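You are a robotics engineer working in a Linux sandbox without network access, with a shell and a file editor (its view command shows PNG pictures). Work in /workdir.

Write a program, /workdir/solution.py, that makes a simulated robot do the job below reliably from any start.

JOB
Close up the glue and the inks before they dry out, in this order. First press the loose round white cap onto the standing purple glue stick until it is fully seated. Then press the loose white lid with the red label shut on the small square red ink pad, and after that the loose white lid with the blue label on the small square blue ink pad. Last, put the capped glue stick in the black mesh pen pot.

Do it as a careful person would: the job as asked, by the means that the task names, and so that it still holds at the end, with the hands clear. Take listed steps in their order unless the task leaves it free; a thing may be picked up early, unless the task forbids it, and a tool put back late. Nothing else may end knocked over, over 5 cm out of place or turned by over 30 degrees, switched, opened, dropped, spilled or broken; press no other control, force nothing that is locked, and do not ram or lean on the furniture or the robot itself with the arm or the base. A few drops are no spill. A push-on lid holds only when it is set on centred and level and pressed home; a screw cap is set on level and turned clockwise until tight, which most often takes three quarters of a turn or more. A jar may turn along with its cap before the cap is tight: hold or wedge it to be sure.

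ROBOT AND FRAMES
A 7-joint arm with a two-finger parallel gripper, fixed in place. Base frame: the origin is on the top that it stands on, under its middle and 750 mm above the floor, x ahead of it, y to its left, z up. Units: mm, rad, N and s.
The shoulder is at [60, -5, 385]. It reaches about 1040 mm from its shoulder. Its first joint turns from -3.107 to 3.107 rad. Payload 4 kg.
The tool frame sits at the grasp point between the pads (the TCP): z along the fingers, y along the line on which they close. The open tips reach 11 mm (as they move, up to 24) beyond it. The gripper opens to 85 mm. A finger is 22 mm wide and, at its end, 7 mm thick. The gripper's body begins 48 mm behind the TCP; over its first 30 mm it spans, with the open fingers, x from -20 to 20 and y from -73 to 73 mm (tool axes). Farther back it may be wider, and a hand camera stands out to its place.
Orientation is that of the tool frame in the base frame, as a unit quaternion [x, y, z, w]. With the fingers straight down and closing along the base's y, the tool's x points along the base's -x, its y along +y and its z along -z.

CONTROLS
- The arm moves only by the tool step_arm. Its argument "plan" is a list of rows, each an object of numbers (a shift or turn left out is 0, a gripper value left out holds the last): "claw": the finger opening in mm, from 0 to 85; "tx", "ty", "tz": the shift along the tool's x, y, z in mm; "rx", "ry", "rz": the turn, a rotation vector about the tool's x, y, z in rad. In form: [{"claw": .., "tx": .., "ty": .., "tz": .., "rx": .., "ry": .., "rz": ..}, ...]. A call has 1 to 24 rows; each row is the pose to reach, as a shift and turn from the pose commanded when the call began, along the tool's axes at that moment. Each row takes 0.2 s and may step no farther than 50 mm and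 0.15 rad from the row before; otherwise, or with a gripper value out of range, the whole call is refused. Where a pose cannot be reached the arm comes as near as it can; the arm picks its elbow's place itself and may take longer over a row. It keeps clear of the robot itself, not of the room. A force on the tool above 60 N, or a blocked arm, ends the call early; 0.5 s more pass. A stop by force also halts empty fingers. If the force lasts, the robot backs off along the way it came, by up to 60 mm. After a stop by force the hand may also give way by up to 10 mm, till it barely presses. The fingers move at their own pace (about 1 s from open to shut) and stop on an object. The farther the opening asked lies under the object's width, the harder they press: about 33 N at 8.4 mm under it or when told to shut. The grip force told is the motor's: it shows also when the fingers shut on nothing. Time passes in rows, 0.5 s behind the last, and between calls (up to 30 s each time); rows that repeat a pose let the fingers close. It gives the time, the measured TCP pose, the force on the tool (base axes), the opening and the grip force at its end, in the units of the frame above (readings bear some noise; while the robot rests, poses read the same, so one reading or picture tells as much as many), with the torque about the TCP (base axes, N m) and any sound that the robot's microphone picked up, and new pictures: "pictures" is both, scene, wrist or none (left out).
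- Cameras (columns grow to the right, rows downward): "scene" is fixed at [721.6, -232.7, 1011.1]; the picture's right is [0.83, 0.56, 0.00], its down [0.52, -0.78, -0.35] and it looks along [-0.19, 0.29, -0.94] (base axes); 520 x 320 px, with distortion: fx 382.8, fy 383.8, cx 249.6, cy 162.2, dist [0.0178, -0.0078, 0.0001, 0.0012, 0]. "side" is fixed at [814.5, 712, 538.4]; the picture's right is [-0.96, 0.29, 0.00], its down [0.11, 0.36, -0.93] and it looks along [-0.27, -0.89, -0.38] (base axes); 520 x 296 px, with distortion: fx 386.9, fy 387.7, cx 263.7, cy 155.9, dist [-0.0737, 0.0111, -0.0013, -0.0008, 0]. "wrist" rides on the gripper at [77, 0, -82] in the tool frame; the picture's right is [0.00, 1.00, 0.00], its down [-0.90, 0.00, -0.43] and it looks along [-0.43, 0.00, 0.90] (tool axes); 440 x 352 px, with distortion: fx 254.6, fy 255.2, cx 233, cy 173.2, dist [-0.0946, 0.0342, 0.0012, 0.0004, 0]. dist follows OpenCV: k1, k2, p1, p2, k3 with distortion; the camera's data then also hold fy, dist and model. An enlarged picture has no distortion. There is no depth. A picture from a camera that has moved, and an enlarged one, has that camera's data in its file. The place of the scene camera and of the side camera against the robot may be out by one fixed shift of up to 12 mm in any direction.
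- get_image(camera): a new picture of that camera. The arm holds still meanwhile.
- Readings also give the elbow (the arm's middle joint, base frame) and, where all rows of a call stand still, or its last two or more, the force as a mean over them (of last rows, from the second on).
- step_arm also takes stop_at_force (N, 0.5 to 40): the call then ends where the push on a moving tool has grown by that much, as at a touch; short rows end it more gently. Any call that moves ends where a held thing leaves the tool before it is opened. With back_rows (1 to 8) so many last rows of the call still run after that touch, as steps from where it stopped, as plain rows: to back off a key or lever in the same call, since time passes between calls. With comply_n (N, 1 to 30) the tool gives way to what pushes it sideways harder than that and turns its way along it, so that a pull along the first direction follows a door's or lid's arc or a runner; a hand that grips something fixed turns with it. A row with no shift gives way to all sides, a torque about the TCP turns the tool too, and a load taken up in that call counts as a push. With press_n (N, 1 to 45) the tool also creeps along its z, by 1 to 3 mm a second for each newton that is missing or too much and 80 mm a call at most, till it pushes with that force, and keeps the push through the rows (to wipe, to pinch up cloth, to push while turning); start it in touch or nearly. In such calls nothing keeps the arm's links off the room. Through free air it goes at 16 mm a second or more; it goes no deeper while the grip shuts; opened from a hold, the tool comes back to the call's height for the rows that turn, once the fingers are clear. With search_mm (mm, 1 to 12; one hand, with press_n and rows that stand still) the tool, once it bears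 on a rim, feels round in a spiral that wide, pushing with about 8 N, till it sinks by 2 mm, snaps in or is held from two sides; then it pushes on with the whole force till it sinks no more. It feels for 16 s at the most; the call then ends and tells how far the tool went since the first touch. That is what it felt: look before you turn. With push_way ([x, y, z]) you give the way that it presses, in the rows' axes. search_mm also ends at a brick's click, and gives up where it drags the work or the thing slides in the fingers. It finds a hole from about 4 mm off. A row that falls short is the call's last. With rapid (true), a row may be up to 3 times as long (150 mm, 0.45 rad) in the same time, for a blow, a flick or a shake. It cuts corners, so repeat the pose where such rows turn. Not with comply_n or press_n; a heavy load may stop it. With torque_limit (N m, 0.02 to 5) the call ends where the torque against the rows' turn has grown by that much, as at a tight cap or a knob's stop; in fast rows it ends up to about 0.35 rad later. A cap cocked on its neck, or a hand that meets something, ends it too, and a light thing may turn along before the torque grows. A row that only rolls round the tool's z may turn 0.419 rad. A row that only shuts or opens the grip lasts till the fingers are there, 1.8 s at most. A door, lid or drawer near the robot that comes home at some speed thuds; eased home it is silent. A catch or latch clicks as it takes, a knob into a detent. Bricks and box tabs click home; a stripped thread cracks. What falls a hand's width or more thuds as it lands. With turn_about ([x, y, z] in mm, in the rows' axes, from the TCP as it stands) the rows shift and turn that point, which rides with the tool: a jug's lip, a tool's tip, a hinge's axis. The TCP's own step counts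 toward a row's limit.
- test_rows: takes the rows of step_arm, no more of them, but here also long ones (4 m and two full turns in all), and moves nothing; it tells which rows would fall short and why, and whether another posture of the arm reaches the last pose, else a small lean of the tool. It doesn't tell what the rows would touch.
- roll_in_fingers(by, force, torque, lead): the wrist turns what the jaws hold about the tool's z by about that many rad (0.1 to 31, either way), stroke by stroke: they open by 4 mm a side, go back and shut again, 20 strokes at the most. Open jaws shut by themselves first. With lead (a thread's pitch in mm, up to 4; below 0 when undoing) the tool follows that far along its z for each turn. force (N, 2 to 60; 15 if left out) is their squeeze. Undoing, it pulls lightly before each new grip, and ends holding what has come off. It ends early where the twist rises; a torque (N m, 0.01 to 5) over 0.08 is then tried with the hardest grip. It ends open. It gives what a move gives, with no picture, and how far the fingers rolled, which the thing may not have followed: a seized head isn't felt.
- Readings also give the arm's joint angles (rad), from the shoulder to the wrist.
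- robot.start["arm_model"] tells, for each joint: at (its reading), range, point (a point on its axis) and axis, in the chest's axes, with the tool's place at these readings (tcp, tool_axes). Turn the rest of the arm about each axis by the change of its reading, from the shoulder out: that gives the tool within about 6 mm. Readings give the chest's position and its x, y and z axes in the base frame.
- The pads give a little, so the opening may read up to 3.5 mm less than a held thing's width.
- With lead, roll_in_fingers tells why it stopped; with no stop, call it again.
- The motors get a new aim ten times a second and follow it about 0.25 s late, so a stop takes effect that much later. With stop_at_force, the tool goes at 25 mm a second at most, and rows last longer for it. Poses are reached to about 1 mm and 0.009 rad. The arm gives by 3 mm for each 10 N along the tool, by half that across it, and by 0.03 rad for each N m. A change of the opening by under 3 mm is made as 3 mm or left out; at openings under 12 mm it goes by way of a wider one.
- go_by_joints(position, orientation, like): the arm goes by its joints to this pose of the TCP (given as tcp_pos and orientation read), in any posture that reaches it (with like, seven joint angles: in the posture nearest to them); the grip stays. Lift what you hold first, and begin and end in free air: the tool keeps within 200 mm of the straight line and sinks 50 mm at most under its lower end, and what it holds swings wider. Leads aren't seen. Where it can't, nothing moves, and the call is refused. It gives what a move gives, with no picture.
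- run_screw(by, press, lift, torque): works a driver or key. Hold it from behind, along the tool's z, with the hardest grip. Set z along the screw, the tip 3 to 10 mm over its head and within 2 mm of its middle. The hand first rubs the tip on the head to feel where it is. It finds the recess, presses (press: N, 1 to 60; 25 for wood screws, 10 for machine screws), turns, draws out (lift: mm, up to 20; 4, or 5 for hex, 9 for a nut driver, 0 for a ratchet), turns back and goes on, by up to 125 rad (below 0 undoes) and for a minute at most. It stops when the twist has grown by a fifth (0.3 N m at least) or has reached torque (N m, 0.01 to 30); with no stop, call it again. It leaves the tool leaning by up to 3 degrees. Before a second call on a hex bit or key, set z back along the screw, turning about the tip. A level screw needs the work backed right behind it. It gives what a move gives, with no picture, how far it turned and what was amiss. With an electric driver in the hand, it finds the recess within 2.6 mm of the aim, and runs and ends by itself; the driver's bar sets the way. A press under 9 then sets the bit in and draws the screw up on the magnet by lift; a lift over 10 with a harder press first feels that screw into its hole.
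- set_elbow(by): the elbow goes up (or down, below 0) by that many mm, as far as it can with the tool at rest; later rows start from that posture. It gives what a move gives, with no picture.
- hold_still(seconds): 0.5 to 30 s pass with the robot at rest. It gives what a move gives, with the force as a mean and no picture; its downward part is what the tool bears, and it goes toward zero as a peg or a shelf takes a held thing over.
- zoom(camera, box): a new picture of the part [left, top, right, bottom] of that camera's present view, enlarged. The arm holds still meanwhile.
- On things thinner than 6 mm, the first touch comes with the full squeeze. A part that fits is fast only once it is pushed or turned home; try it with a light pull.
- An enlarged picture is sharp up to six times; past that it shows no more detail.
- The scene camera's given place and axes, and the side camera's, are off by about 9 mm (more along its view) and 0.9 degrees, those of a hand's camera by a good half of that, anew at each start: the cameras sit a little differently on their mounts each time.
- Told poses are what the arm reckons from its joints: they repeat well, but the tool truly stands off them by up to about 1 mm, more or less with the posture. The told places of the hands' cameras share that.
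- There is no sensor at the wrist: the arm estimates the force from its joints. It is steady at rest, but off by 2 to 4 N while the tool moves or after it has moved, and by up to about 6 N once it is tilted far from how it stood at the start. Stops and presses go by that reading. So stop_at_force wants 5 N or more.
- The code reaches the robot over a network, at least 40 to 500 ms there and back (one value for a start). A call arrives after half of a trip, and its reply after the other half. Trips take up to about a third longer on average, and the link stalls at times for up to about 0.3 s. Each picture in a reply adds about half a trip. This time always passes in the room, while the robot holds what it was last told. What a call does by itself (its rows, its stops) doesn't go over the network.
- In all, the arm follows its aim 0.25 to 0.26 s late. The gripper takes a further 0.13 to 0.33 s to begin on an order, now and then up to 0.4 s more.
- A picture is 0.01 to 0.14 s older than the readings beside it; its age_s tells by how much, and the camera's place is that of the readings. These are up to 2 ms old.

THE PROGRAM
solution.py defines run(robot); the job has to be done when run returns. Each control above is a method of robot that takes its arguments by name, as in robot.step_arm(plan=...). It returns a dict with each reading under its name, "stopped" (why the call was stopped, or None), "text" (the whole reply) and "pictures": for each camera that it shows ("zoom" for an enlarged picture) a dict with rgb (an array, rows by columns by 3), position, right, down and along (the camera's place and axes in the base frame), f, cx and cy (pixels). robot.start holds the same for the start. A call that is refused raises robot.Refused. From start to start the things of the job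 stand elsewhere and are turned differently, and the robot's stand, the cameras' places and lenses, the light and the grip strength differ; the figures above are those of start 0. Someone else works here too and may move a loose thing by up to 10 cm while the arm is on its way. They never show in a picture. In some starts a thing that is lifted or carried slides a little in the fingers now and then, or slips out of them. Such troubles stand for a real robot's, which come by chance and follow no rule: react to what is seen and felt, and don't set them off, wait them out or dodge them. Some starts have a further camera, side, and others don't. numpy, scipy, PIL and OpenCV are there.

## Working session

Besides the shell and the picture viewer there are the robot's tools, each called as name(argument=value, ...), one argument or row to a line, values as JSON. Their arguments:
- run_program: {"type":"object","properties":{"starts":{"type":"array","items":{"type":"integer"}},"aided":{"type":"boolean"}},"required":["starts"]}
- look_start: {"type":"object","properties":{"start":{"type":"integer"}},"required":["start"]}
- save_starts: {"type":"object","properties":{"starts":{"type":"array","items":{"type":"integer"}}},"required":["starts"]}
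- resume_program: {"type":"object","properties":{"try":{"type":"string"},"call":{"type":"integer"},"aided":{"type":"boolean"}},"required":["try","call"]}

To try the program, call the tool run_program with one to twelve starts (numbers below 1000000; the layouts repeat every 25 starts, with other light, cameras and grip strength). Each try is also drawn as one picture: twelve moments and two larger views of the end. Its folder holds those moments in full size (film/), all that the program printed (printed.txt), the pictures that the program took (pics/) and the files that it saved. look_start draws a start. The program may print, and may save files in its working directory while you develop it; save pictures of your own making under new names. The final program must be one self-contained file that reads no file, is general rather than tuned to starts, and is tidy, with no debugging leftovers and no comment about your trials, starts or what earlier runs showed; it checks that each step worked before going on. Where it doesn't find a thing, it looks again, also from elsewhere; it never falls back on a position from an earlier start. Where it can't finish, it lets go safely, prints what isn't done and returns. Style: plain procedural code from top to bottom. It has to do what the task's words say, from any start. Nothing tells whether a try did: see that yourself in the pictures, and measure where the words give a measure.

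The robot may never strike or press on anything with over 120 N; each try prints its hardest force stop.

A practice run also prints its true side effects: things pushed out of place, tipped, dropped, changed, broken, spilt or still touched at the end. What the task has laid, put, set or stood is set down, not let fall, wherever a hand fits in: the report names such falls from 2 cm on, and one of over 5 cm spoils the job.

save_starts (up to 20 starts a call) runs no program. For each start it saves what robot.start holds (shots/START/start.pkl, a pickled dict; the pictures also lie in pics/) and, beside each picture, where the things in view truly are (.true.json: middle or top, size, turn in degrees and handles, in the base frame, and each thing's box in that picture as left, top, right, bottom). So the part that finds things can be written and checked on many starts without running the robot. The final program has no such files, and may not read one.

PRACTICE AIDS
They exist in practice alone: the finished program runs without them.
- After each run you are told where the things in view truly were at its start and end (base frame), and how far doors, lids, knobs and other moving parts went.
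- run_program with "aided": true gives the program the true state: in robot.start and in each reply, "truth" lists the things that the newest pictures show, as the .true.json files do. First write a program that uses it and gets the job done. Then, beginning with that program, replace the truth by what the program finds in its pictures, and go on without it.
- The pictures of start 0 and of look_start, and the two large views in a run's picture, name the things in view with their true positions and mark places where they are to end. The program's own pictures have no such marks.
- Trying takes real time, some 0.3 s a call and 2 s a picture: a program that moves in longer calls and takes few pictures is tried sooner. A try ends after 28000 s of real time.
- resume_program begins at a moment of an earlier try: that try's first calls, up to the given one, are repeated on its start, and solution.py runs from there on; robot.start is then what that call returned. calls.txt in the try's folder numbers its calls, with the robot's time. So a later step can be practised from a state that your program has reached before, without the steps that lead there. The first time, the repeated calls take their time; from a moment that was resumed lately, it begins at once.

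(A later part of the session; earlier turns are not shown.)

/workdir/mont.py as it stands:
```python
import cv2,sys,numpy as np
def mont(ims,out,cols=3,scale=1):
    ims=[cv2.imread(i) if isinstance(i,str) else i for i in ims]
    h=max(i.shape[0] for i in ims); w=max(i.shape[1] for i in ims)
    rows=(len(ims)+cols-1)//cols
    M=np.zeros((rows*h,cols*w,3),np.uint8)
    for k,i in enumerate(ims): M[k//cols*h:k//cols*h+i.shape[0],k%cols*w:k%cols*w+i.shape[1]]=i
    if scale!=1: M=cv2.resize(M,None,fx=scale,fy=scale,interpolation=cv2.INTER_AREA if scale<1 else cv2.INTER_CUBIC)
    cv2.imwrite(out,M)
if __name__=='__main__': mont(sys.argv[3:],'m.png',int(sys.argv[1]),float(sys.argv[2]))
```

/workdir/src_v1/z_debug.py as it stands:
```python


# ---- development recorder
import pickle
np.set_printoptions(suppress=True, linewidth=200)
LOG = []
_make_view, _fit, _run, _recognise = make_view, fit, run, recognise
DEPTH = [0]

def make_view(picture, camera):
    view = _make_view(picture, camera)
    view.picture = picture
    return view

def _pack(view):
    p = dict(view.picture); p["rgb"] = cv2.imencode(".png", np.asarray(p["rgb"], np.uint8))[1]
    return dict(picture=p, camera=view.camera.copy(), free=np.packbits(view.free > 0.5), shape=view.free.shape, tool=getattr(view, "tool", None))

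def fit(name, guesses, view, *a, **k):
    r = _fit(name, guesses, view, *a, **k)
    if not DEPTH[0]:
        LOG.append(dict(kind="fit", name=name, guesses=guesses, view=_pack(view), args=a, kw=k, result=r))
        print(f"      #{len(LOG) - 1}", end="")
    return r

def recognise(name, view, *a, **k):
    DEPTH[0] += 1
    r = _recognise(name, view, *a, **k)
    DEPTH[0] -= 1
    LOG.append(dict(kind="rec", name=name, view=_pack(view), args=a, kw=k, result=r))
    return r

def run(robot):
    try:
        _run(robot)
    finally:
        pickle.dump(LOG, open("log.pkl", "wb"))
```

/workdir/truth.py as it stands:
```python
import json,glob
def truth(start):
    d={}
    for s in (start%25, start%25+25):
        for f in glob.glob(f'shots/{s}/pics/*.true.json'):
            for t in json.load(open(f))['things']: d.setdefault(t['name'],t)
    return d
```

```bash
cd /workdir && cat src/e_task.py
```

```text
# ---------------------------------------------------------------- planning grasps

LEANS = np.radians(np.arange(-25, 66, 5))
# The hand's lean as it takes a fallen thing, and by how much that changes before it sets it down.
QUARTER_TURNS = np.radians([(-25, 90), (-35, 90), (-45, 90), (45, -90), (55, -90), (65, -90)])
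PLAIN_LIFTS = np.radians([(0, 0), (20, 0), (40, 0)])


def pad_points(width):
    """Points over a finger's pad, in the tool frame and midway between the fingers."""
    x, z = np.meshgrid(np.linspace(-11, 11, 23), np.linspace(0, 37, 38))
    on_pad = np.hypot(np.maximum(np.abs(x) - 7.5, 0), np.maximum(3.5 - z, 0)) <= 3.5
    return np.column_stack([x[on_pad], 0 * x[on_pad], fingertip(width) - z[on_pad]])


def grasp_pose(place, heading, lean, width, foot, top):
    """The tool pose whose pads reach down to the foot height and are centred on a place below the top."""
    axes = hand_axes(heading, lean)
    points = carry_points(axes, pad_points(width))
    height = foot - points[:, 2].min()
    centre = points[points[:, 2] + height < top].mean(0)
    return shift(place[0] - centre[0], place[1] - centre[1], height) @ axes


def grasp_cost(job, tool, width, points):
    cost = strain(tool, width + 14, points)
    if cost < np.inf:
        back = tool @ shift(z=-45)
        cost += 0.3 * strain(back, width + 14, points) + 0.1 * strain(shift(z=max(0, 150 - back[2, 3])) @ back, width, points)
    return cost + 4 * sum(alike(tool, failed, 8) for failed in job.failed)


def upright_grasps(job, name):
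    """Ways to hold an upright thing above its foot, as (cost, tool pose, opening), best first."""
    frame, kind = job.places[name], THINGS[name]
    points = obstacles(job, name, HOME[name].base if over_base(job, name, frame, 15) and frame[2, 3] > 8 else None)
    if kind.shape is LID:
        foot, top = 2, 10.5
        ways = [(yaw_of(frame) + k * np.pi / 4, *((64, 5) if k % 2 else (50, 0))) for k in range(8)]
    else:
        foot, top = kind.hold - 7.5, kind.height - 1
        ways = [(bearing(frame[:3, 3]) + k * np.pi / 12, 25, 0) for k in range(-9, 10)]
    options = []
    for heading, width, extra in ways:
        for lean in LEANS:
            tool = grasp_pose(frame[:3, 3], heading, lean, width, frame[2, 3] + foot, frame[2, 3] + top)
            options.append((extra + grasp_cost(job, tool, width, points), tool, width))
    return cheapest_first(options)


def seat_options(job, name, grip, width):
    """The seats that can be reached with this grip, as (cost, seat), best first."""
    base = HOME[name].base
    points = obstacles(job, name, None if base == "pot" else base)
    rise = THINGS[base].height - HOME[name].seat + 15
    options = []
    for seat in seats(job, name):
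        tool = seat @ inverse(grip)
        cost = strain(tool, width + 10, points)
        options.append((cost + 0.3 * strain(shift(z=rise) @ tool, width, points) if cost < np.inf else cost, seat))
    return cheapest_first(options)


def plan_grasp(job, name):
    """The grasp that suits both the place of a thing and its base, as (tool pose, opening), or None."""
    best, plan = np.inf, None
    for cost, tool, width in upright_grasps(job, name):
        if cost < best:
            for seat_cost, _ in seat_options(job, name, inverse(tool) @ job.places[name], width)[:1]:
                if cost + seat_cost < best:
                    best, plan = cost + seat_cost, (tool, width)
    return plan


def fallen_grasps(job, name, frame, ways):
    """Ways to hold a fallen thing and lift it or turn it toward upright, as (cost, tool pose, new attitude)."""
    kind, points = THINGS[name], obstacles(job, name)
    if abs(frame[2, 2]) < 0.7:
        headings = np.arctan2(frame[1, 2], frame[0, 2]) + np.radians([0, 180])
    else:
        headings = yaw_of(frame) + np.radians(np.arange(0, 360, 90 if kind.shape is LID else 30))
    options = []
    for heading in headings:
        for lean, swing in ways:
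            axes = hand_axes(heading, lean)
            quarter = hand_axes(heading, lean + swing) @ inverse(axes)
            landed = resting(name, quarter @ frame)
            if swing and landed[2, 2] < frame[2, 2] + 0.5:
                continue
            tool = shift(*carry_points(frame, kind.hold * UP)) @ axes @ shift(z=8 - fingertip(kind.width))
            for rest, upward in ((frame, UP), (landed, quarter[2, :3])):
                lowest = carry_points(rest @ inverse(frame) @ tool, pad_points(kind.width))[:, 2].min()
                tool = shift(*max(0, 2.5 - lowest) * upward) @ tool
            options.append((grasp_cost(job, tool, kind.width, points), tool, landed))
    return cheapest_first(options)


def free_spots(job, name):
    """Places on the table where things have stood, or between those, with room for this one."""
    points = obstacles(job, name)
    known = job.spots + [middle(other, frame)[:2] for other, frame in job.places.items() if other != "pot"]
    spots = [(a + b) / 2 for k, a in enumerate(known) for b in known[k:]]
    return [spot for spot in spots if cdist([spot], points[:, :2]).min() > THINGS[name].width / 2 + 25]


def landings(job, name, attitude, grip, near):
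    """Poses in which to set a thing down in this attitude, as (cost, pose), best first."""
    points, rest = obstacles(job, name), resting(name, attitude)
    options = []
    for spot in free_spots(job, name):
        for yaw in np.radians(np.arange(0, 360, 30)):
            frame = shift(*spot) @ turn(z=yaw) @ rest
            if cdist(carry_points(frame, skin(name))[:, :2], points[:, :2]).min() > 15:
                cost = grasp_cost(job, frame @ inverse(grip), THINGS[name].width, points)
                options.append((cost + np.linalg.norm(spot - near) / 200, frame))
    return cheapest_first(options)


# ---------------------------------------------------------------- taking and setting down

def back_off(job, distance=45, claw=None):
    move(job, [job.tool @ shift(z=-distance)], claw)


def same_pose(name, a, b):
    """Whether the outlines of a thing in two poses lie within a few mm of each other."""
    return cdist(bulk(name, a), bulk(name, b)).min(1).max() < 6


def take(job, name, tool, width):
    """Pick a thing up with this grasp. Tells whether it is in the hand."""
    planned = job.places[name]
    frame = measure(job, name, planned) if travel(job, tool @ shift(z=-45), width + 14) else None
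    if frame is None or not same_pose(name, frame, planned):
        job.failed.append(tool)
        return False
    job.places[name] = frame
    tool = shift(*middle(name, frame) - middle(name, planned)) @ tool
    reached = move(job, [tool @ shift(z=-36)]) and feel_way(job, tool[:3, 3] - job.tool[:3, 3])
    if reached:
        set_fingers(job, width - 9)
    if not reached or abs(job.width - width) > 4:
        job.failed.append(tool)
        set_fingers(job, width + 14)
        back_off(job)
        return False
    if bulk(name, frame)[:, 2].min() < 5:
        job.spots.append(middle(name, frame)[:2])
    job.grip = inverse(job.tool) @ job.places.pop(name)
    job.grip[1, 3] = 0
    job.held, job.held_width = name, job.width
    return True


def lower(job, distance, pace=4):
    """Down until the load bears on something, and take the push off it again."""
    aim = job.tool[2, 3] - distance
    feel_way(job, -distance * UP, pace)
    if not job.stopped and job.tool[2, 3] > aim + 2:
        step(job, [shift(z=job.tool[2, 3] - aim - 2) @ job.tool])


def let_go(job):
    if job.held:
        job.places[job.held] = job.tool @ job.grip
        job.held = None
        set_fingers(job, job.held_width + 10)
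        back_off(job)


def put_down(job, frame):
    """Set the load on the table in this pose, or, failing that, straight down."""
    name = job.held
    if frame is not None and travel(job, shift(z=16) @ frame @ inverse(job.grip)) and job.held and measure_grip(job):
        move(job, [shift(z=8) @ frame @ inverse(job.grip)])
    if job.held:
        lower(job, bulk(name, job.tool @ job.grip)[:, 2].min() + 6)
        let_go(job)
    job.tumbled.add(name)


def set_aside(job):
    """Put the load down on a free part of the table, upright if the grip allows it."""
    if job.held:
        frame = job.tool @ job.grip
        options = (landings(job, job.held, UPRIGHT, job.grip, job.spots[-1])
                   or landings(job, job.held, frame, job.grip, job.spots[-1]))
        put_down(job, options[0][1] if options else None)


def turn_over(job, name):
    """Give a fallen thing a quarter turn toward upright, or lay it where it can be turned. Tells whether there is a way."""
    frame = job.places[name]
    for ways in (QUARTER_TURNS, PLAIN_LIFTS):
        options = [(cost + landing_cost, tool, landing) for cost, tool, landed in fallen_grasps(job, name, frame, ways)[:6]
                   for landing_cost, landing in landings(job, name, landed, inverse(tool) @ frame, middle(name, frame)[:2])]
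        options = [(cost + (0 if is_upright(landing) else next_cost), tool, landing)
                   for cost, tool, landing in cheapest_first(options)[:150]
                   for next_cost, *_ in fallen_grasps(job, name, landing, QUARTER_TURNS)[:1] or [(np.inf,)]]
        for _, tool, landing in cheapest_first(options)[:1]:
            if take(job, name, tool, THINGS[name].width):
                put_down(job, landing)
            return True
    return False


def line_up(job, goal, slack):
    """Bring the tool right onto the goal; the joints stick on small steps, so come down on it afresh."""
    for attempt in range(7):
        miss = goal[:3, 3] - job.tool[:3, 3]
        if job.stopped or np.hypot(*miss[:2]) < slack * (1 + 0.1 * attempt):
            return
        aim = shift(*miss * (1 if attempt == 0 else 0.7)) @ job.tool
        above = shift(z=7) @ aim
        step(job, [shift(z=6) @ job.tool, shift(*2 * unit(np.r_[-miss[:2], 0])) @ above, above, shift(z=3.5) @ aim, aim, aim])


def aim_at_base(job):
    """Carry the load to just over its base and measure both. Gives the tool pose that seats it, or None."""
    name = job.held
    base, above = THINGS[HOME[name].base], THINGS[HOME[name].base].height - HOME[name].seat
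    options = seat_options(job, name, job.grip, job.width)
    if not options:
        return None
    seat = options[0][1]
    tool = seat @ inverse(job.grip)
    backward = -unit(tool[:3, 0] * [1, 1, 0]) * (base.width * (0.6 + 0.65 * np.hypot(*tool[:2, 2])) + 8)
    if not (travel(job, shift(*backward + (above + 14) * UP) @ tool) and job.held):
        return None
    frame = measure(job, HOME[name].base, job.places[HOME[name].base])
    if frame is None or not is_upright(frame):
        return None
    job.places[HOME[name].base] = frame
    seat = min(seats(job, name), key=lambda other: np.linalg.norm(other[:3, :3] - seat[:3, :3]))
    for _ in range(3):
        tool = seat @ inverse(job.grip)
        move(job, [shift(z=above + 14) @ tool, shift(z=above + 7) @ tool])
        if not (job.held and measure_grip(job)):
            return None
        if alike(tool, seat @ inverse(job.grip)):
            return seat @ inverse(job.grip)
        if strain(seat @ inverse(job.grip), job.width, obstacles(job, HOME[name].base)) == np.inf:
            return None
    return None


def set_on_base(job):
    """Lower the load onto its base, centred and level, and let go. Tells whether it sits there."""
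    name, home = job.held, HOME[job.held]
    above, entry = THINGS[home.base].height - home.seat, home.entry - home.seat
    lost = 0
    for attempt in range(10):
        goal = aim_at_base(job)
        if goal is None:
            lost += 1
            if lost < 3 and job.held and locate(job, home.base) and job.held and is_upright(job.places[home.base]):
                continue
            break
        if attempt > 2:
            goal = shift(*0.7 * turn(z=2.4 * attempt)[:3, 0]) @ goal
        job.sounds = ""
        move(job, [shift(z=above + 7) @ goal, shift(z=entry + 3.5) @ goal, shift(z=entry) @ goal])
        line_up(job, shift(z=entry) @ goal, home.slack)
        if job.held:
            lower(job, entry + 5, 1.5)
        if not job.held:
            break
        if job.tool[2, 3] - goal[2, 3] < (4 if home.base == "pot" else 2.6):
            let_go(job)
            return True
        move(job, [shift(z=goal[2, 3] + above + 14 - job.tool[2, 3]) @ job.tool])
        if not job.held:
            break
    set_aside(job)
    return False


def carry_home(job, name):
    plan = plan_grasp(job, name)
    return plan is not None and take(job, name, *plan) and set_on_base(job)


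# ---------------------------------------------------------------- the job

def snapped(job):
    return job.sounds.rfind("snap") > job.sounds.rfind("pop")


def push_down(job):
    """From just above a thing, press on it ever harder without dragging it, until it has snapped; then ease off."""
    rest = job.force[2]
    feel_way(job, -15 * UP)
    touch, depth, home = job.tool, np.zeros(3), False
    while not home and depth[2] > -24 and job.force[2] - rest < 45 and touch[2, 3] - job.tool[2, 3] < 6:
        home = snapped(job)
        push = np.r_[0.8 * (touch[:2, 3] - job.tool[:2, 3]), -3]
        step(job, [shift(*push) @ job.tool])
        depth += push
        if job.stopped:
            depth[:], home = 0, True
    # Far out the arm is soft and counts as blocked if it leans in longer, so more force comes in short strokes.
    for force in (36, 50):
        if not home and not snapped(job) and 15 < job.force[2] - rest < force - 5:
            extra = depth * (force / (job.force[2] - rest) - 1)
            step(job, [shift(*extra * t) @ job.tool for t in (0.5, 1, 1, 0.5, 0)])
            if job.stopped:
                depth[:], home = 0, True
    step(job, [shift(*-depth * t) @ job.tool for t in (0.25, 0.5, 0.75, 1)] + [shift(*z * UP - depth) @ job.tool for z in (4, 8, 16)])


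def press_home(job, name):
    """Press on the middle of a cap or lid with the shut fingers. Tells whether it snapped home."""
    frame = measure(job, name, job.places[name])
    if frame is None or not over_base(job, name, frame, 6):
        return False
    job.places[name] = frame
    top = carry_points(frame, THINGS[name].height * UP)
    points = obstacles(job, name, HOME[name].base)
    tools = [grasp_pose(top, bearing(top) + heading, lean, 0, top[2], top[2] + 0.6)
             for heading in np.radians(np.arange(-90, 91, 15)) for lean in LEANS]
    options = cheapest_first((strain(tool, 0, points) + 0.3 * strain(shift(z=30) @ tool, 0, points), tool) for tool in tools)
    if not options or not travel(job, shift(z=10) @ options[0][1], 0):
        return False
    line_up(job, shift(z=10) @ options[0][1], 1.0)
    push_down(job)
    back_off(job, 45, 60)
    frame = measure(job, name, frame)
    if frame is None or not over_base(job, name, frame, 12):
        return False
    job.places[name] = frame
    return snapped(job)


def stand_up(job, name):
    """Find a thing, and stand it up if it has fallen over. Tells whether it stands."""
    for _ in range(7):
        if not locate(job, name):
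            return False
        if is_upright(job.places[name]):
            return True
        if not turn_over(job, name):
            return False
    return False


def close(job, name):
    """Set a cap or lid on its base and press it home. Tells whether it holds."""
    home, pressed = HOME[name], False
    job.sounds = ""
    for _ in range(7):
        covered = name in job.tumbled and over_base(job, name, job.places[name], 35)
        if not ((covered or stand_up(job, home.base)) and stand_up(job, name)):
            return False
        frame = job.places[name]
        in_place = over_base(job, name, frame, 3) and abs(frame[2, 3] - home.seat) < 4
        pressed = (in_place and not pressed) or carry_home(job, name)
        if pressed:
            if press_home(job, name):
                return True
            job.tumbled.add(name)
    return False


def stick_in_pot(job):
    """Look whether the stick's purple hides part of the pot's floor."""
    pot = job.places["pot"]
    if not look_at(job, middle("pot", pot)):
        return False
    view = zoom_on(job, "wrist", bulk("pot", pot), 5)
    floor = rings(round_levels(*[(radius, 4.3) for radius in range(4, 38, 4)]))
    floor = floor[unhidden("pot", floor, carry_points(inverse(pot), view.camera[:3, 3]))]
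    return len(floor) > 0 and sample(view.colours["purple"], project(view, carry_points(pot, floor))).mean() > 0.04


def stow_stick(job):
    """Stand the capped stick in the pot. Tells whether it is there."""
    for _ in range(6):
        if not (locate(job, "pot") and stand_up(job, "capped stick")):
            return False
        carry_home(job, "capped stick")
        if stick_in_pot(job):
            return True
    return False


def get_ready(job):
    """Turn the camera outward, calibrate it, and find where the things are."""
    step(job, [job.tool @ turn(z=job.joints[6] * t) for t in np.linspace(0, 1, 11)[1:]])
    mounts = [(None, calibrate(job), job.mount)]
    for lookout in LOOKOUTS[:3]:
        if mounts[-1][1] < 0.88 and travel(job, lookout):
            mounts.append((None, calibrate(job), job.mount))
    job.mount = best_first(mounts)[0][2]
    search(job, ["pot", "stick", "blue pad", "blue lid", "red pad", "red lid", "cap"])


def do_job(job, to_do):
    """Work through the steps in their order, and strike each one off when it has worked."""
    get_ready(job)
    if not close(job, "cap"):
        return
    to_do.pop(0)
    job.places["capped stick"] = shift(*job.places.pop("cap")[:2, 3])
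    del job.places["stick"]
    for name in ("red lid", "blue lid"):
        if not close(job, name):
            return
        to_do.pop(0)
    if stow_stick(job):
        to_do.pop(0)


def run(robot):
    pictures = robot.start["pictures"]
    job = SimpleNamespace(robot=robot, places={}, spots=[], failed=[], tumbled=set(), held=None, sounds="")
    note(job, robot.start)
    job.lenses = {camera: make_view(pictures[camera], camera_pose(pictures[camera]))
                  for camera in ("scene", "side", "wrist") if camera in pictures}
    job.mount = job.told_mount = inverse(job.tool) @ camera_pose(pictures["wrist"])
    to_do = ["cap the glue stick", "shut the red ink pad", "shut the blue ink pad", "put the glue stick in the pot"]
    try:
        do_job(job, to_do)
    except robot.Refused as refusal:
        print(f"The robot refused a call: {refusal}")
    set_aside(job)
    move(job, [raised(job, job.tool)])
    print("Not done: " + "; ".join(to_do) + "." if to_do else "The job is done.")
```

```bash
cd /workdir && cat src/z_debug.py src/y_trouble.py tr.sh rep.py; sh tr.sh 022_start6 DROP | head -80
```

```text
# ---- development recorder
import pickle, time as _time
np.set_printoptions(suppress=True, linewidth=200, precision=2)
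LOG, OUT, DEPTH, LEVEL, JOINTS = [], [], [0], [0], []
def say(*a): OUT.append("  " * LEVEL[0] + " ".join(str(x) for x in a))
def fr(f): return "None" if f is None else f"{f[:3, 3].round(1)} up{f[2, 2]:.2f} yaw{np.degrees(yaw_of(f)):.0f}"
def lean_of(t):
    s, w = swing_and_twist(t); return f"swing{np.degrees(s[:2]).round()} twist{np.degrees(w):.0f}"
_make_view, _fit, _run, _recognise, _step, _note = make_view, fit, run, recognise, step, note

def make_view(picture, camera):
    view = _make_view(picture, camera)
    view.picture = picture
    return view

def _pack(view):
    if not hasattr(view, "packed") or view.packed_free is not view.free:
        view.packed_free = view.free
        p = dict(view.picture); p["rgb"] = cv2.imencode(".png", np.asarray(p["rgb"], np.uint8))[1]
        view.packed = dict(picture=p, camera=view.camera.copy(), free=np.packbits(view.free > 0.5), shape=view.free.shape, tool=getattr(view, "tool", None))
    return view.packed

def fit(name, guesses, view, *a, **k):
    r = _fit(name, guesses, view, *a, **k)
    if not DEPTH[0]:
        LOG.append(dict(kind="fit", name=name, guesses=guesses, view=_pack(view), args=a, kw=k, result=r))
        say(f"#{len(LOG) - 1} fit {name} {'W' if hasattr(view, 'tool') else 'F'} {r[1]:.2f} c{colour_match(name, r[0], view):.2f} {fr(r[0])}")
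    return r

def recognise(name, view, *a, **k):
    DEPTH[0] += 1
    r = _recognise(name, view, *a, **k)
    DEPTH[0] -= 1
    LOG.append(dict(kind="rec", name=name, view=_pack(view), args=a, kw=k, result=r))
    if a[1] < 1000 and a[1] != 120: say(f"#{len(LOG) - 1} rec {name}", *[f"| {s:.2f} {fr(f)}" for f, s in r[:2]])
    return r

def step(job, poses, claw=None, **options):
    _step(job, poses, claw, **options)
    JOINTS.append(f"{len(OUT)} {job.tool[:3, 3]} {lean_of(job.tool)} {np.array(job.joints)} | {posture(job.tool)} {job.held or ''}")
    if options or job.stopped or job.force[2] > 8:
        say("step", {k: v for k, v in options.items() if k != "push_way"}, job.tool[:3, 3], "F", job.force, job.sounds, (job.stopped or "")[:100])

def _wrap(fname, before=None, after=None):
    f = globals()[fname]
    def g(job, *a, **k):
        say(fname, before(job, *a) if before else " ".join(x for x in a if isinstance(x, str)))
        LEVEL[0] += 1
        try: r = f(job, *a, **k)
        finally: LEVEL[0] -= 1
        if after: say(" ->", fname, after(job, r, *a))
        return r
    globals()[fname] = g

for _n in ("visit", "search", "stick_in_pot", "close", "stow_stick", "press_home", "turn_over", "set_on_base"):
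    _wrap(_n, after=lambda job, r, *a: r)
_wrap("set_aside"); _wrap("let_go"); _wrap("go_by_joints", lambda job, g: f"{job.joints} {fr(job.tool)} {fr(g)}", lambda job, r, *a: r)
_wrap("calibrate", after=lambda job, r: f"{r:.2f} {job.mount[:3, 3]}")
_wrap("take", lambda job, n, t, w: f"{n} {fr(t)} {lean_of(t)} w{w}", lambda job, r, *a: f"{r} {job.width}")
_wrap("put_down", lambda job, f: fr(f) + (" " + lean_of(f @ inverse(job.grip)) if f is not None else ""))
_wrap("line_up", lambda job, g, s: (job.tool[:3, 3] - g[:3, 3]), lambda job, r, g, s: job.tool[:3, 3] - g[:3, 3])
_wrap("aim_at_base", after=lambda job, r: fr(r) + (" " + lean_of(r) if r is not None else ""))
_mg = measure_grip
def measure_grip(job):
    g = job.grip; r = _mg(job); c = job.grip @ inverse(g)
    say("grip", r, job.grip[:3, 3] - g[:3, 3], np.degrees(rotation_vector(c)).round(1), job.width)
    return r

def run(robot):
    gbj = robot.go_by_joints
    def spy(**k):
        try: return gbj(**k)
        except robot.Refused as e:
            say("REFUSED", e); raise
    robot.go_by_joints = spy
    try:
        _run(robot)
    finally:
        pickle.dump(LOG, open("log.pkl", "wb"))
        open("joints.txt", "w").write("\n".join(JOINTS) + "\n")
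        open("out.txt", "w").write("\n".join(OUT) + "\n")

# ---- development: drop things on purpose
TROUBLE = {"cap": [(0, 70, 45)], "red lid": [(-25, 85, 75)], "capped stick": [(0, 40, 125)]}
_carry_home = carry_home
def carry_home(job, name):
    if not TROUBLE.get(name):
        return _carry_home(job, name)
    lean0, lean1, z = TROUBLE[name].pop(0)
    def off(o):
        s, w = swing_and_twist(o[1]); return abs(np.degrees(s[1]) - lean0) / 10 + abs(s[0]) * 5 + abs(w) + (o[2] > 60) * 9
    _, tool, width = min(upright_grasps(job, name), key=off)
    if not take(job, name, tool, width):
        return False
    move(job, [shift(z=150 - job.tool[2, 3]) @ job.tool])
    pts = obstacles(job)
    opts = [(strain(t, 85, pts) + strain(shift(z=150 - z) @ t, 85, pts) + 3 * ramp(cdist([sp], pts[:, :2]).min(), 90, 40), t) for sp in free_spots(job, name) for h in (-0.6, 0, 0.6)
            for t in [shift(*sp, z) @ hand_axes(bearing(sp) + h, np.radians(lean1))]]
    turned = cheapest_first(opts)[0][1]
    move(job, [shift(z=150 - z) @ turned, turned])
    say("DROP", fr(job.tool), lean_of(job.tool))
    set_fingers(job, 85)
    move(job, [shift(z=160 - job.tool[2, 3]) @ job.tool])
    held = job.held; job.width = 0; job.tool = shift(z=z - job.tool[2, 3]) @ job.tool
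    frame = job.tool @ job.grip
    job.places[held] = shift(*middle(held, frame)[:2]) @ turn(z=yaw_of(frame)); job.tumbled.add(held); job.held = None
    note(job, job.robot.hold_still(seconds=0.5))
    return False
# compact trace: sh tr.sh RUN FROMPATTERN
sed -n "/$2/,\$p" runs/$1/out.txt | grep -E "DROP|turn_over|take|put_down|grip|REFUSED|go_by|-> (visit False|search|set_on|press|close|stow|stick_in|aim_at_base None)|search|left the tool|blocked|limit" | cut -c1-140
"""offline replay helpers"""
import pickle, sys, cv2, numpy as np
from mont import mont
exec("".join(open(f"src/{f}.py").read() for f in ["a_head", "b_vision", "c_motion", "d_look"]))
np.set_printoptions(suppress=True, linewidth=200, precision=2)
def load(run): return pickle.load(open(f"runs/{run}/log.pkl", "rb"))
def unpack(v):
    p = dict(v["picture"]); p["rgb"] = cv2.imdecode(p["rgb"], 1)
    view = make_view(p, v["camera"]); view.raw = p["rgb"]
    view.free = np.unpackbits(v["free"])[:v["shape"][0] * v["shape"][1]].reshape(v["shape"]).astype(np.float32)
    if v["tool"] is not None: view.tool = v["tool"]
    return view
def draw(view, items, text="", scale=1, gamma=1.0):
    im = (255 * (view.raw[..., ::-1] / 255.) ** gamma).astype(np.uint8).copy()
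    edge = cv2.morphologyEx((view.free > .5).astype(np.uint8), cv2.MORPH_GRADIENT, np.ones((2, 2))) > 0
    im[edge] = (255, 128, 0)
    if scale != 1: im = cv2.resize(im, None, fx=scale, fy=scale, interpolation=cv2.INTER_CUBIC)
    for k, (name, frame) in enumerate(items):
        for x, y in (project(view, outline(name, frame, view)[0]) + .5) * scale - .5:
            cv2.circle(im, (int(round(x * 16)), int(round(y * 16))), 14, [(0, 255, 0), (0, 0, 255), (0, 255, 255)][k % 3], -1, cv2.LINE_AA, 4)
    cv2.putText(im, text, (4, 16), 0, .55, (0, 0, 0), 3); cv2.putText(im, text, (4, 16), 0, .55, (0, 255, 255), 1)
    return im
def show(entries, cols=3, scale=1, gamma=1.0, out="m.png"):
    ims = []
    for tag, e in entries:
        v = unpack(e["view"]); rs = [e["result"]] if e["kind"] == "fit" else e["result"][:3]
        ims.append(draw(v, [(e["name"], r[0]) for r in rs], f"{tag} {e['name']} " + " ".join(f"{r[1]:.2f}" for r in rs), gamma=gamma))
    mont(ims, out, cols, scale)
if __name__ == "__main__":
    es = []
    for a in sys.argv[3:]:
        run, ks = a.split(":"); L = load(run)
        es += [(f"{run[4:]}#{k}", L[int(k)]) for k in ks.split(",")]
    show(es, int(sys.argv[1]), float(sys.argv[2]))
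  DROP [422.9  46.7 150.3] up-0.78 yaw23 swing[22. 32.] twist-20
   -> visit False
  search 
     -> visit False
     -> visit False
     -> visit False
     -> visit False
     -> visit False
     -> visit False
     -> visit False
     -> visit False
     -> visit False
     -> visit False
     -> visit False
     -> visit False
     -> visit False
     -> visit False
     -> visit False
     -> visit False
     -> visit False
   -> search True
  turn_over cap
   -> turn_over False
 -> close False
```

```bash
cd /workdir && ls runs/022_start6 runs/022_start6/film | head -40; grep -n -B12 "turn_over cap" runs/022_start6/out.txt | cut -c1-200; cat runs/022_start6/printed.txt | tail -30
```

```text
runs/022_start6:
calls.txt
film
film.png
joints.txt
log.pkl
out.txt
pics
printed.txt
solution.py

runs/022_start6/film:
00_0s.png
01_17s.png
02_42s.png
03_59s.png
04_81s.png
05_103s.png
06_132s.png
07_164s.png
08_196s.png
09_232s.png
10_291s.png
11_340s.png
400-      #441 rec cap | 0.78 [ 907.7 -201.2   12.5] up0.00 yaw37 | 0.63 [ 833.2 -256.7   12.5] up0.00 yaw38
401-      #442 fit cap W 0.77 c1.00 [ 907.8 -200.9   12.4] up0.00 yaw37
402-      #443 fit cap W 0.00 c0.00 [429.5  54.3   0. ] up1.00 yaw-5
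403-      #444 rec cap | 0.75 [ 902.9 -204.4   12.4] up0.00 yaw37 | 0.62 [ 890.1 -233.4   12.5] up-0.00 yaw-148
404-      #445 fit cap W 0.62 c1.00 [ 834.8 -255.1   12.5] up0.00 yaw37
405-      #446 fit cap W 0.00 c0.00 [429.5  54.3   0. ] up1.00 yaw-5
406-      #447 rec cap | 0.62 [ 859.7 -260.4   12.5] up-0.00 yaw-150 | 0.50 [ 841.9 -270.6   12.5] up-0.00 yaw-150
407-      #448 fit cap W 0.14 c0.64 [ 665.1 -231.1   12.5] up0.00 yaw21
408-      #449 fit cap W 0.00 c0.00 [429.5  54.3   0. ] up1.00 yaw-5
409-      #450 rec cap
410-     -> visit True
411-   -> search True
412:  turn_over cap
Not done: cap the glue stick; shut the red ink pad; shut the blue ink pad; put the glue stick in the pot.
```

View /workdir/runs/022_start6/film.png

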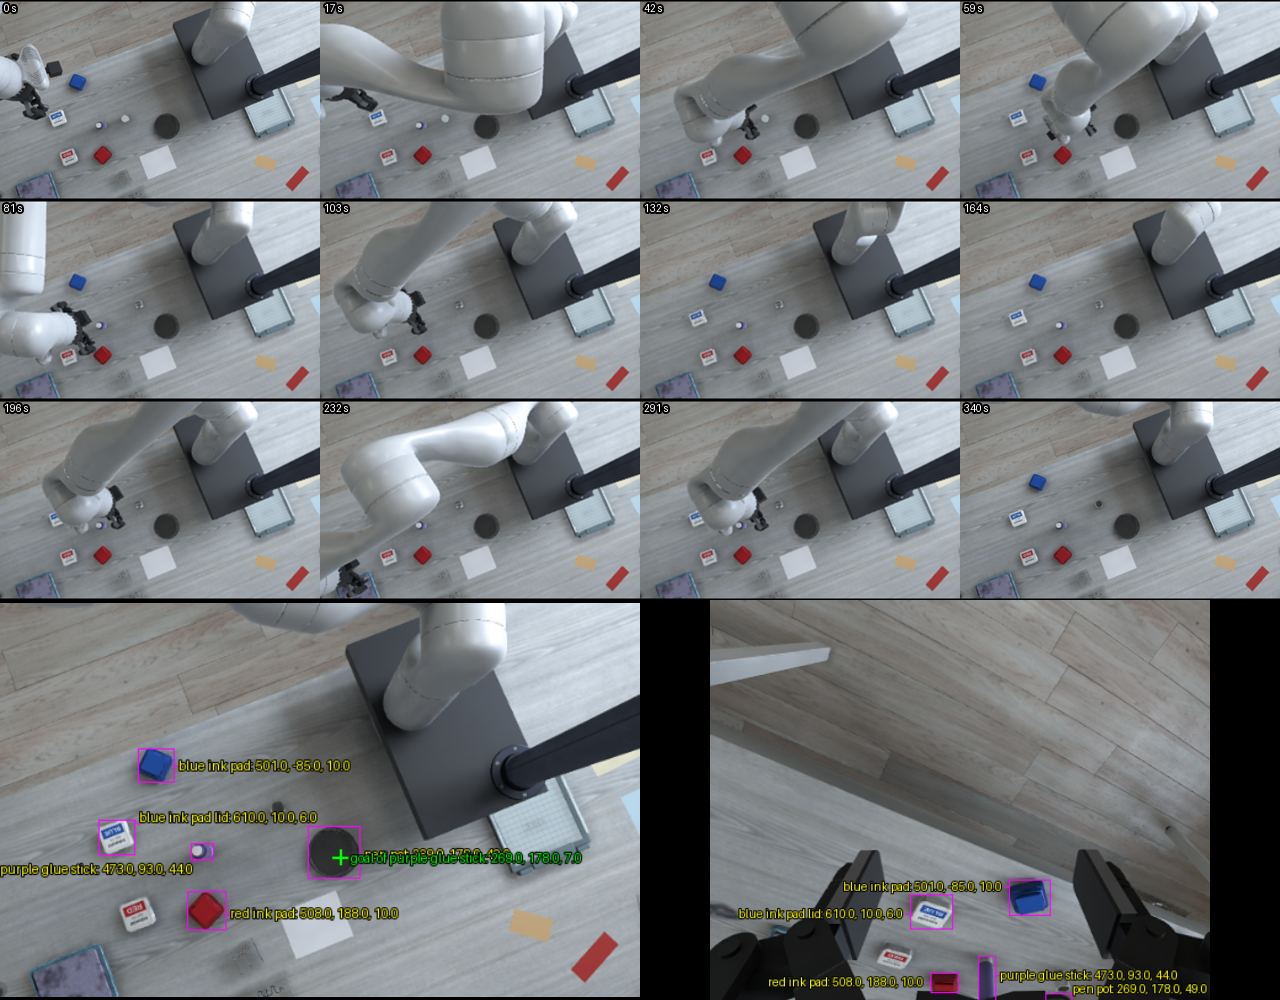

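```bash
cd /workdir && grep -n "cap" runs/022_start6/out.txt | grep -E "fit cap . 0.[6-9]" | cut -c1-150 | sed -n 1,80p
```

```text
11:  #35 fit cap F 0.91 c1.00 [407.9  78.4   0.2] up1.00 yaw-8
50:    #72 fit cap W 0.92 c1.00 [389.9  98.6  -0.1] up1.00 yaw8
70:    #93 fit cap W 0.92 c1.00 [390.   98.8  -0. ] up1.00 yaw-8
71:    #94 fit cap W 0.92 c1.00 [390.   98.8  -0.1] up1.00 yaw0
74:    #95 fit cap W 0.86 c1.00 [389.6  99.1   0.3] up1.00 yaw-8
75:    #96 fit cap W 0.86 c1.00 [389.6  99.1   0.3] up1.00 yaw-8
103:    #123 fit cap F 0.64 c1.00 [632.  123.3  12.5] up-0.00 yaw180
106:    #126 fit cap F 0.60 c1.00 [653.7 122.9  12.5] up-0.00 yaw179
160:    #184 fit cap F 0.65 c1.00 [ 318.3 -930.8   12.5] up-0.00 yaw108
303:    #339 fit cap F 0.67 c1.00 [ 292.6 -851.1   12.3] up-0.00 yaw108
309:    #345 fit cap F 0.65 c1.00 [ 317.2 -927.5   12.5] up-0.00 yaw108
363:    #403 fit cap W 0.61 c1.00 [ 705.1 -239.5   12.5] up-0.00 yaw-162
401:      #442 fit cap W 0.77 c1.00 [ 907.8 -200.9   12.4] up0.00 yaw37
404:      #445 fit cap W 0.62 c1.00 [ 834.8 -255.1   12.5] up0.00 yaw37
```

```bash
cd /workdir && sed -n 76,102p runs/022_start6/out.txt | cut -c1-170
```

```text
    step {'stop_at_force': 7} [389.5  99.2  31.3] F [ 1.2 -1.6  0.4]  
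   -> take True 25.0
  DROP [422.9  46.7 150.3] up-0.78 yaw23 swing[22. 32.] twist-20
  visit stick
    #98 rec stick | 0.68 [473.   92.2  -0. ] up1.00 yaw-0
    #99 fit stick W 0.76 c0.93 [472.9  91.8   0.2] up1.00 yaw-8
    #100 fit stick W 0.78 c0.90 [472.9  91.8   0.3] up1.00 yaw-0
   -> visit True
  visit cap
    #103 rec cap | 0.42 [ 219.6 -100.2   -0. ] up1.00 yaw0 | 0.40 [ 220.4 -100.    29. ] up-1.00 yaw-0
    #104 fit cap W 0.18 c1.00 [222.2 -98.6  -0. ] up1.00 yaw8
    #105 fit cap W 0.00 c0.00 [429.5  54.3   0. ] up1.00 yaw-5
    #106 rec cap | 0.25 [ 173.1 -106.5   12.5] up0.00 yaw90 | 0.17 [ 201.5 -103.2   29. ] up-1.00 yaw0
    #107 fit cap W 0.17 c0.83 [348.  -91.9  12.4] up-0.00 yaw-16
    #108 fit cap W 0.00 c0.00 [429.5  54.3   0. ] up1.00 yaw-5
    #109 rec cap | 0.22 [ 329.2 -113.1   12.5] up-0.00 yaw90 | 0.12 [ 326.1 -103.6   29. ] up-1.00 yaw-0
    #110 fit cap W 0.18 c1.00 [536.  244.8  12.5] up0.00 yaw-17
    #111 fit cap W 0.00 c0.00 [429.5  54.3   0. ] up1.00 yaw-5
    #112 rec cap | 0.13 [530.2 237.8  29. ] up-1.00 yaw0
    #113 fit cap W 0.09 c0.50 [428.5  63.2  -0. ] up1.00 yaw-13
    #114 fit cap W 0.11 c0.45 [429.5  54.3   0. ] up1.00 yaw-5
    #115 rec cap | 0.12 [412.7  92.2  12.5] up-0.00 yaw20 | 0.10 [427.8  77.4   0. ] up1.00 yaw-0
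   -> visit False
  search 
    #120 fit cap F 0.56 c1.00 [-115.  -162.8   12.5] up0.00 yaw37
    #121 fit cap F 0.00 c0.00 [429.5  54.3   0. ] up1.00 yaw-5
    #122 rec cap
```

```bash
cd /workdir && python3 rep.py 3 1 022_start6:103,115,442,123,184,403
```

```text
(no output)
```

View /workdir/m.png

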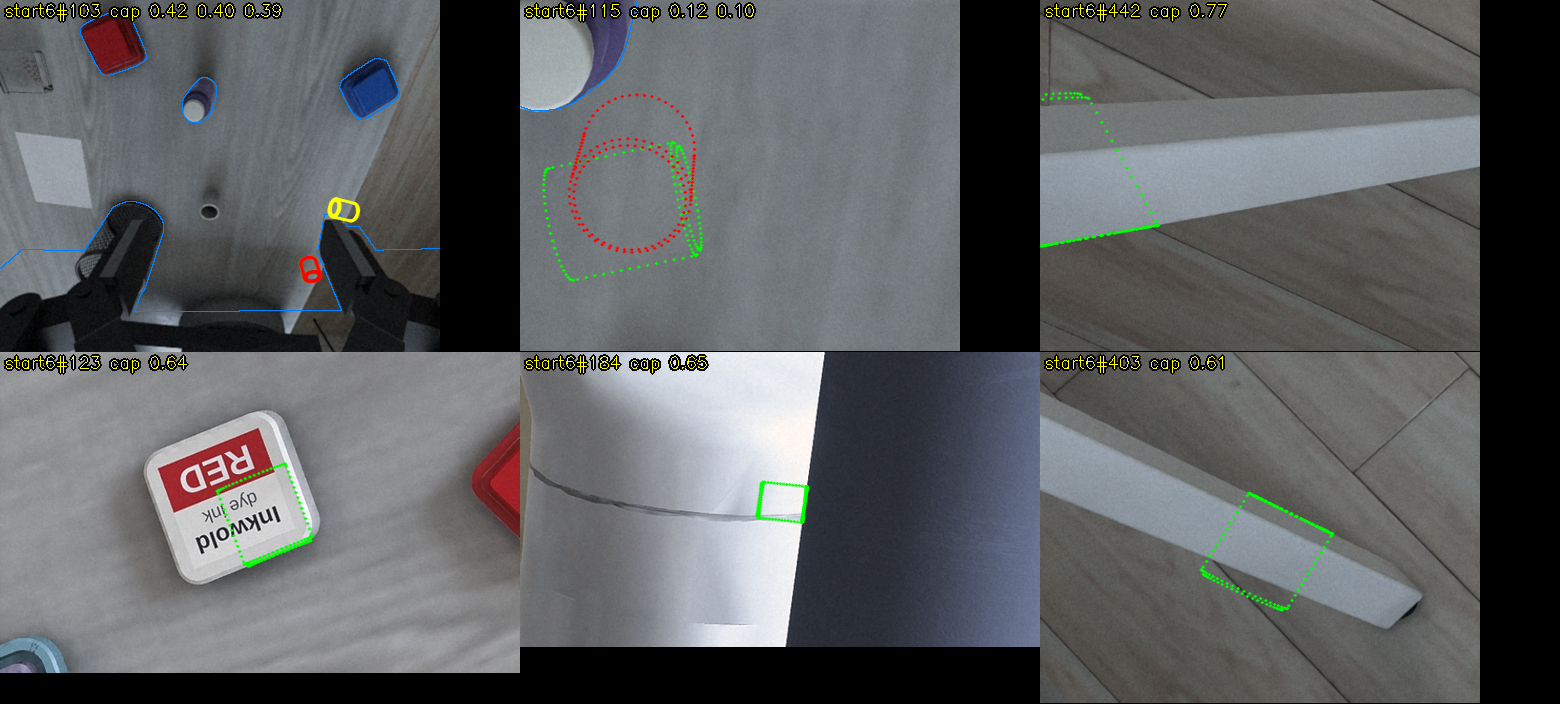

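```bash
cd /workdir && grep -H "slipped" runs/*/printed.txt | cut -c1-120; grep -H -i "left the tool" runs/*/out.txt | cut -c1-200; cat ev1.py ev2.py
```

```text
runs/011_start3/printed.txt:The cap has slipped out of the fingers.
runs/011_start3/printed.txt:The blue lid has slipped out of the fingers.
runs/011_start8/printed.txt:The blue lid has slipped out of the fingers.
runs/015_start11/printed.txt:The red lid has slipped out of the fingers.
runs/018_start8/printed.txt:The cap has slipped out of the fingers.
runs/018_start8/printed.txt:The cap has slipped out of the fingers.
runs/018_start8/printed.txt:The red lid has slipped out of the fingers.
runs/020_start28/printed.txt:The cap has slipped out of the fingers.
runs/021_start29/printed.txt:The cap has slipped out of the fingers.
runs/022_start29/printed.txt:The cap has slipped out of the fingers.
runs/015_start11/out.txt:      step {} [751.2  52.5  54.3] F [ 2.1  1.4 -1.8]  stopped in row 9: the held thing left the tool; the commanded pose is now the measured one
runs/018_start8/out.txt:      step {} [494.5  72.7  76. ] F [-0.7 -0.7 -2.1]  stopped in row 6: the held thing left the tool; the commanded pose is now the measured one
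runs/018_start8/out.txt:      step {} [523.8  56.1 124.8] F [ 0.2 -0.5  0.2]  stopped in row 7: the held thing left the tool; the commanded pose is now the measured one
runs/018_start8/out.txt:      step {} [312.8 160.4  55.2] F [ 1.1 -1.4 -1. ]  stopped in row 20: the held thing left the tool; the commanded pose is now the measured one
runs/020_start28/out.txt:      step {} [ 527.5 -105.8   61.2] F [0.4 0.9 0.2]  stopped in row 17: the held thing left the tool; the commanded pose is now the measured one
runs/021_start29/out.txt:      step {} [533.  307.7  61.2] F [-1.1 -2.5  2.7]  stopped in row 10: the held thing left the tool; the commanded pose is now the measured one
runs/022_start29/out.txt:  step {} [460.7 328.  149.9] F [ 0.1 -2.1 -1.4] heard: thud stopped in row 6: the held thing left the tool; the commanded pose is now the measured one
from rep import *
import glob, collections
res = collections.defaultdict(list)
for d in sorted(glob.glob("runs/01[458]_*")):
    run = d[5:]
    for k, e in enumerate(load(run)):
        if e["kind"] != "fit" or e["kw"] or e["view"]["tool"] is None or len(e["args"]) > 1 or e["args"][0] != 8: continue
        v = unpack(e["view"]); f, s = fit(e["name"], e["guesses"], v, *e["args"])
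        res[e["name"]].append((s, colour_match(e["name"], f, v), e["result"][1], f"{run}:{k}"))
for n, r in res.items():
    r.sort(); print(n, len(r), "median %.2f" % r[len(r)//2][0], " | ".join(f"{a:.2f} c{b:.2f} was{c:.2f} {t}" for a, b, c, t in r[:3]))
from rep import *
import glob, collections, re
from truth import truth
T = collections.defaultdict(list); F = collections.defaultdict(list)
for d in sorted(glob.glob(sys.argv[1])):
    run = d[5:]
    try: L = load(run)
    except Exception: continue
    first = {}
    for e in L:
        if e["kind"] == "fit" and e["view"]["tool"] is not None and e["name"] not in first and e["result"][1] > 0.45: first[e["name"]] = e["result"][0]
    for k, e in enumerate(L):
        if e["view"]["tool"] is not None or e["name"] not in first or k > 72: continue
        rs = [e["result"]] if e["kind"] == "fit" else e["result"]
        for f, s in rs:
            (T if apart(f, first[e["name"]]) < 48 else F)[e["name"], e["kind"]].append((s, f"{run}:{k}"))
            if e["kind"] == "rec": break
for key in sorted(T):
    t = sorted(T[key]); f = sorted(F[key])[::-1]
    print(key, len(t), "true low", [f"{s:.2f}" for s, _ in t[:5]], "med %.2f" % t[len(t)//2][0], "false high", [f"{s:.2f} {n}" for s, n in f[:2]])
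```

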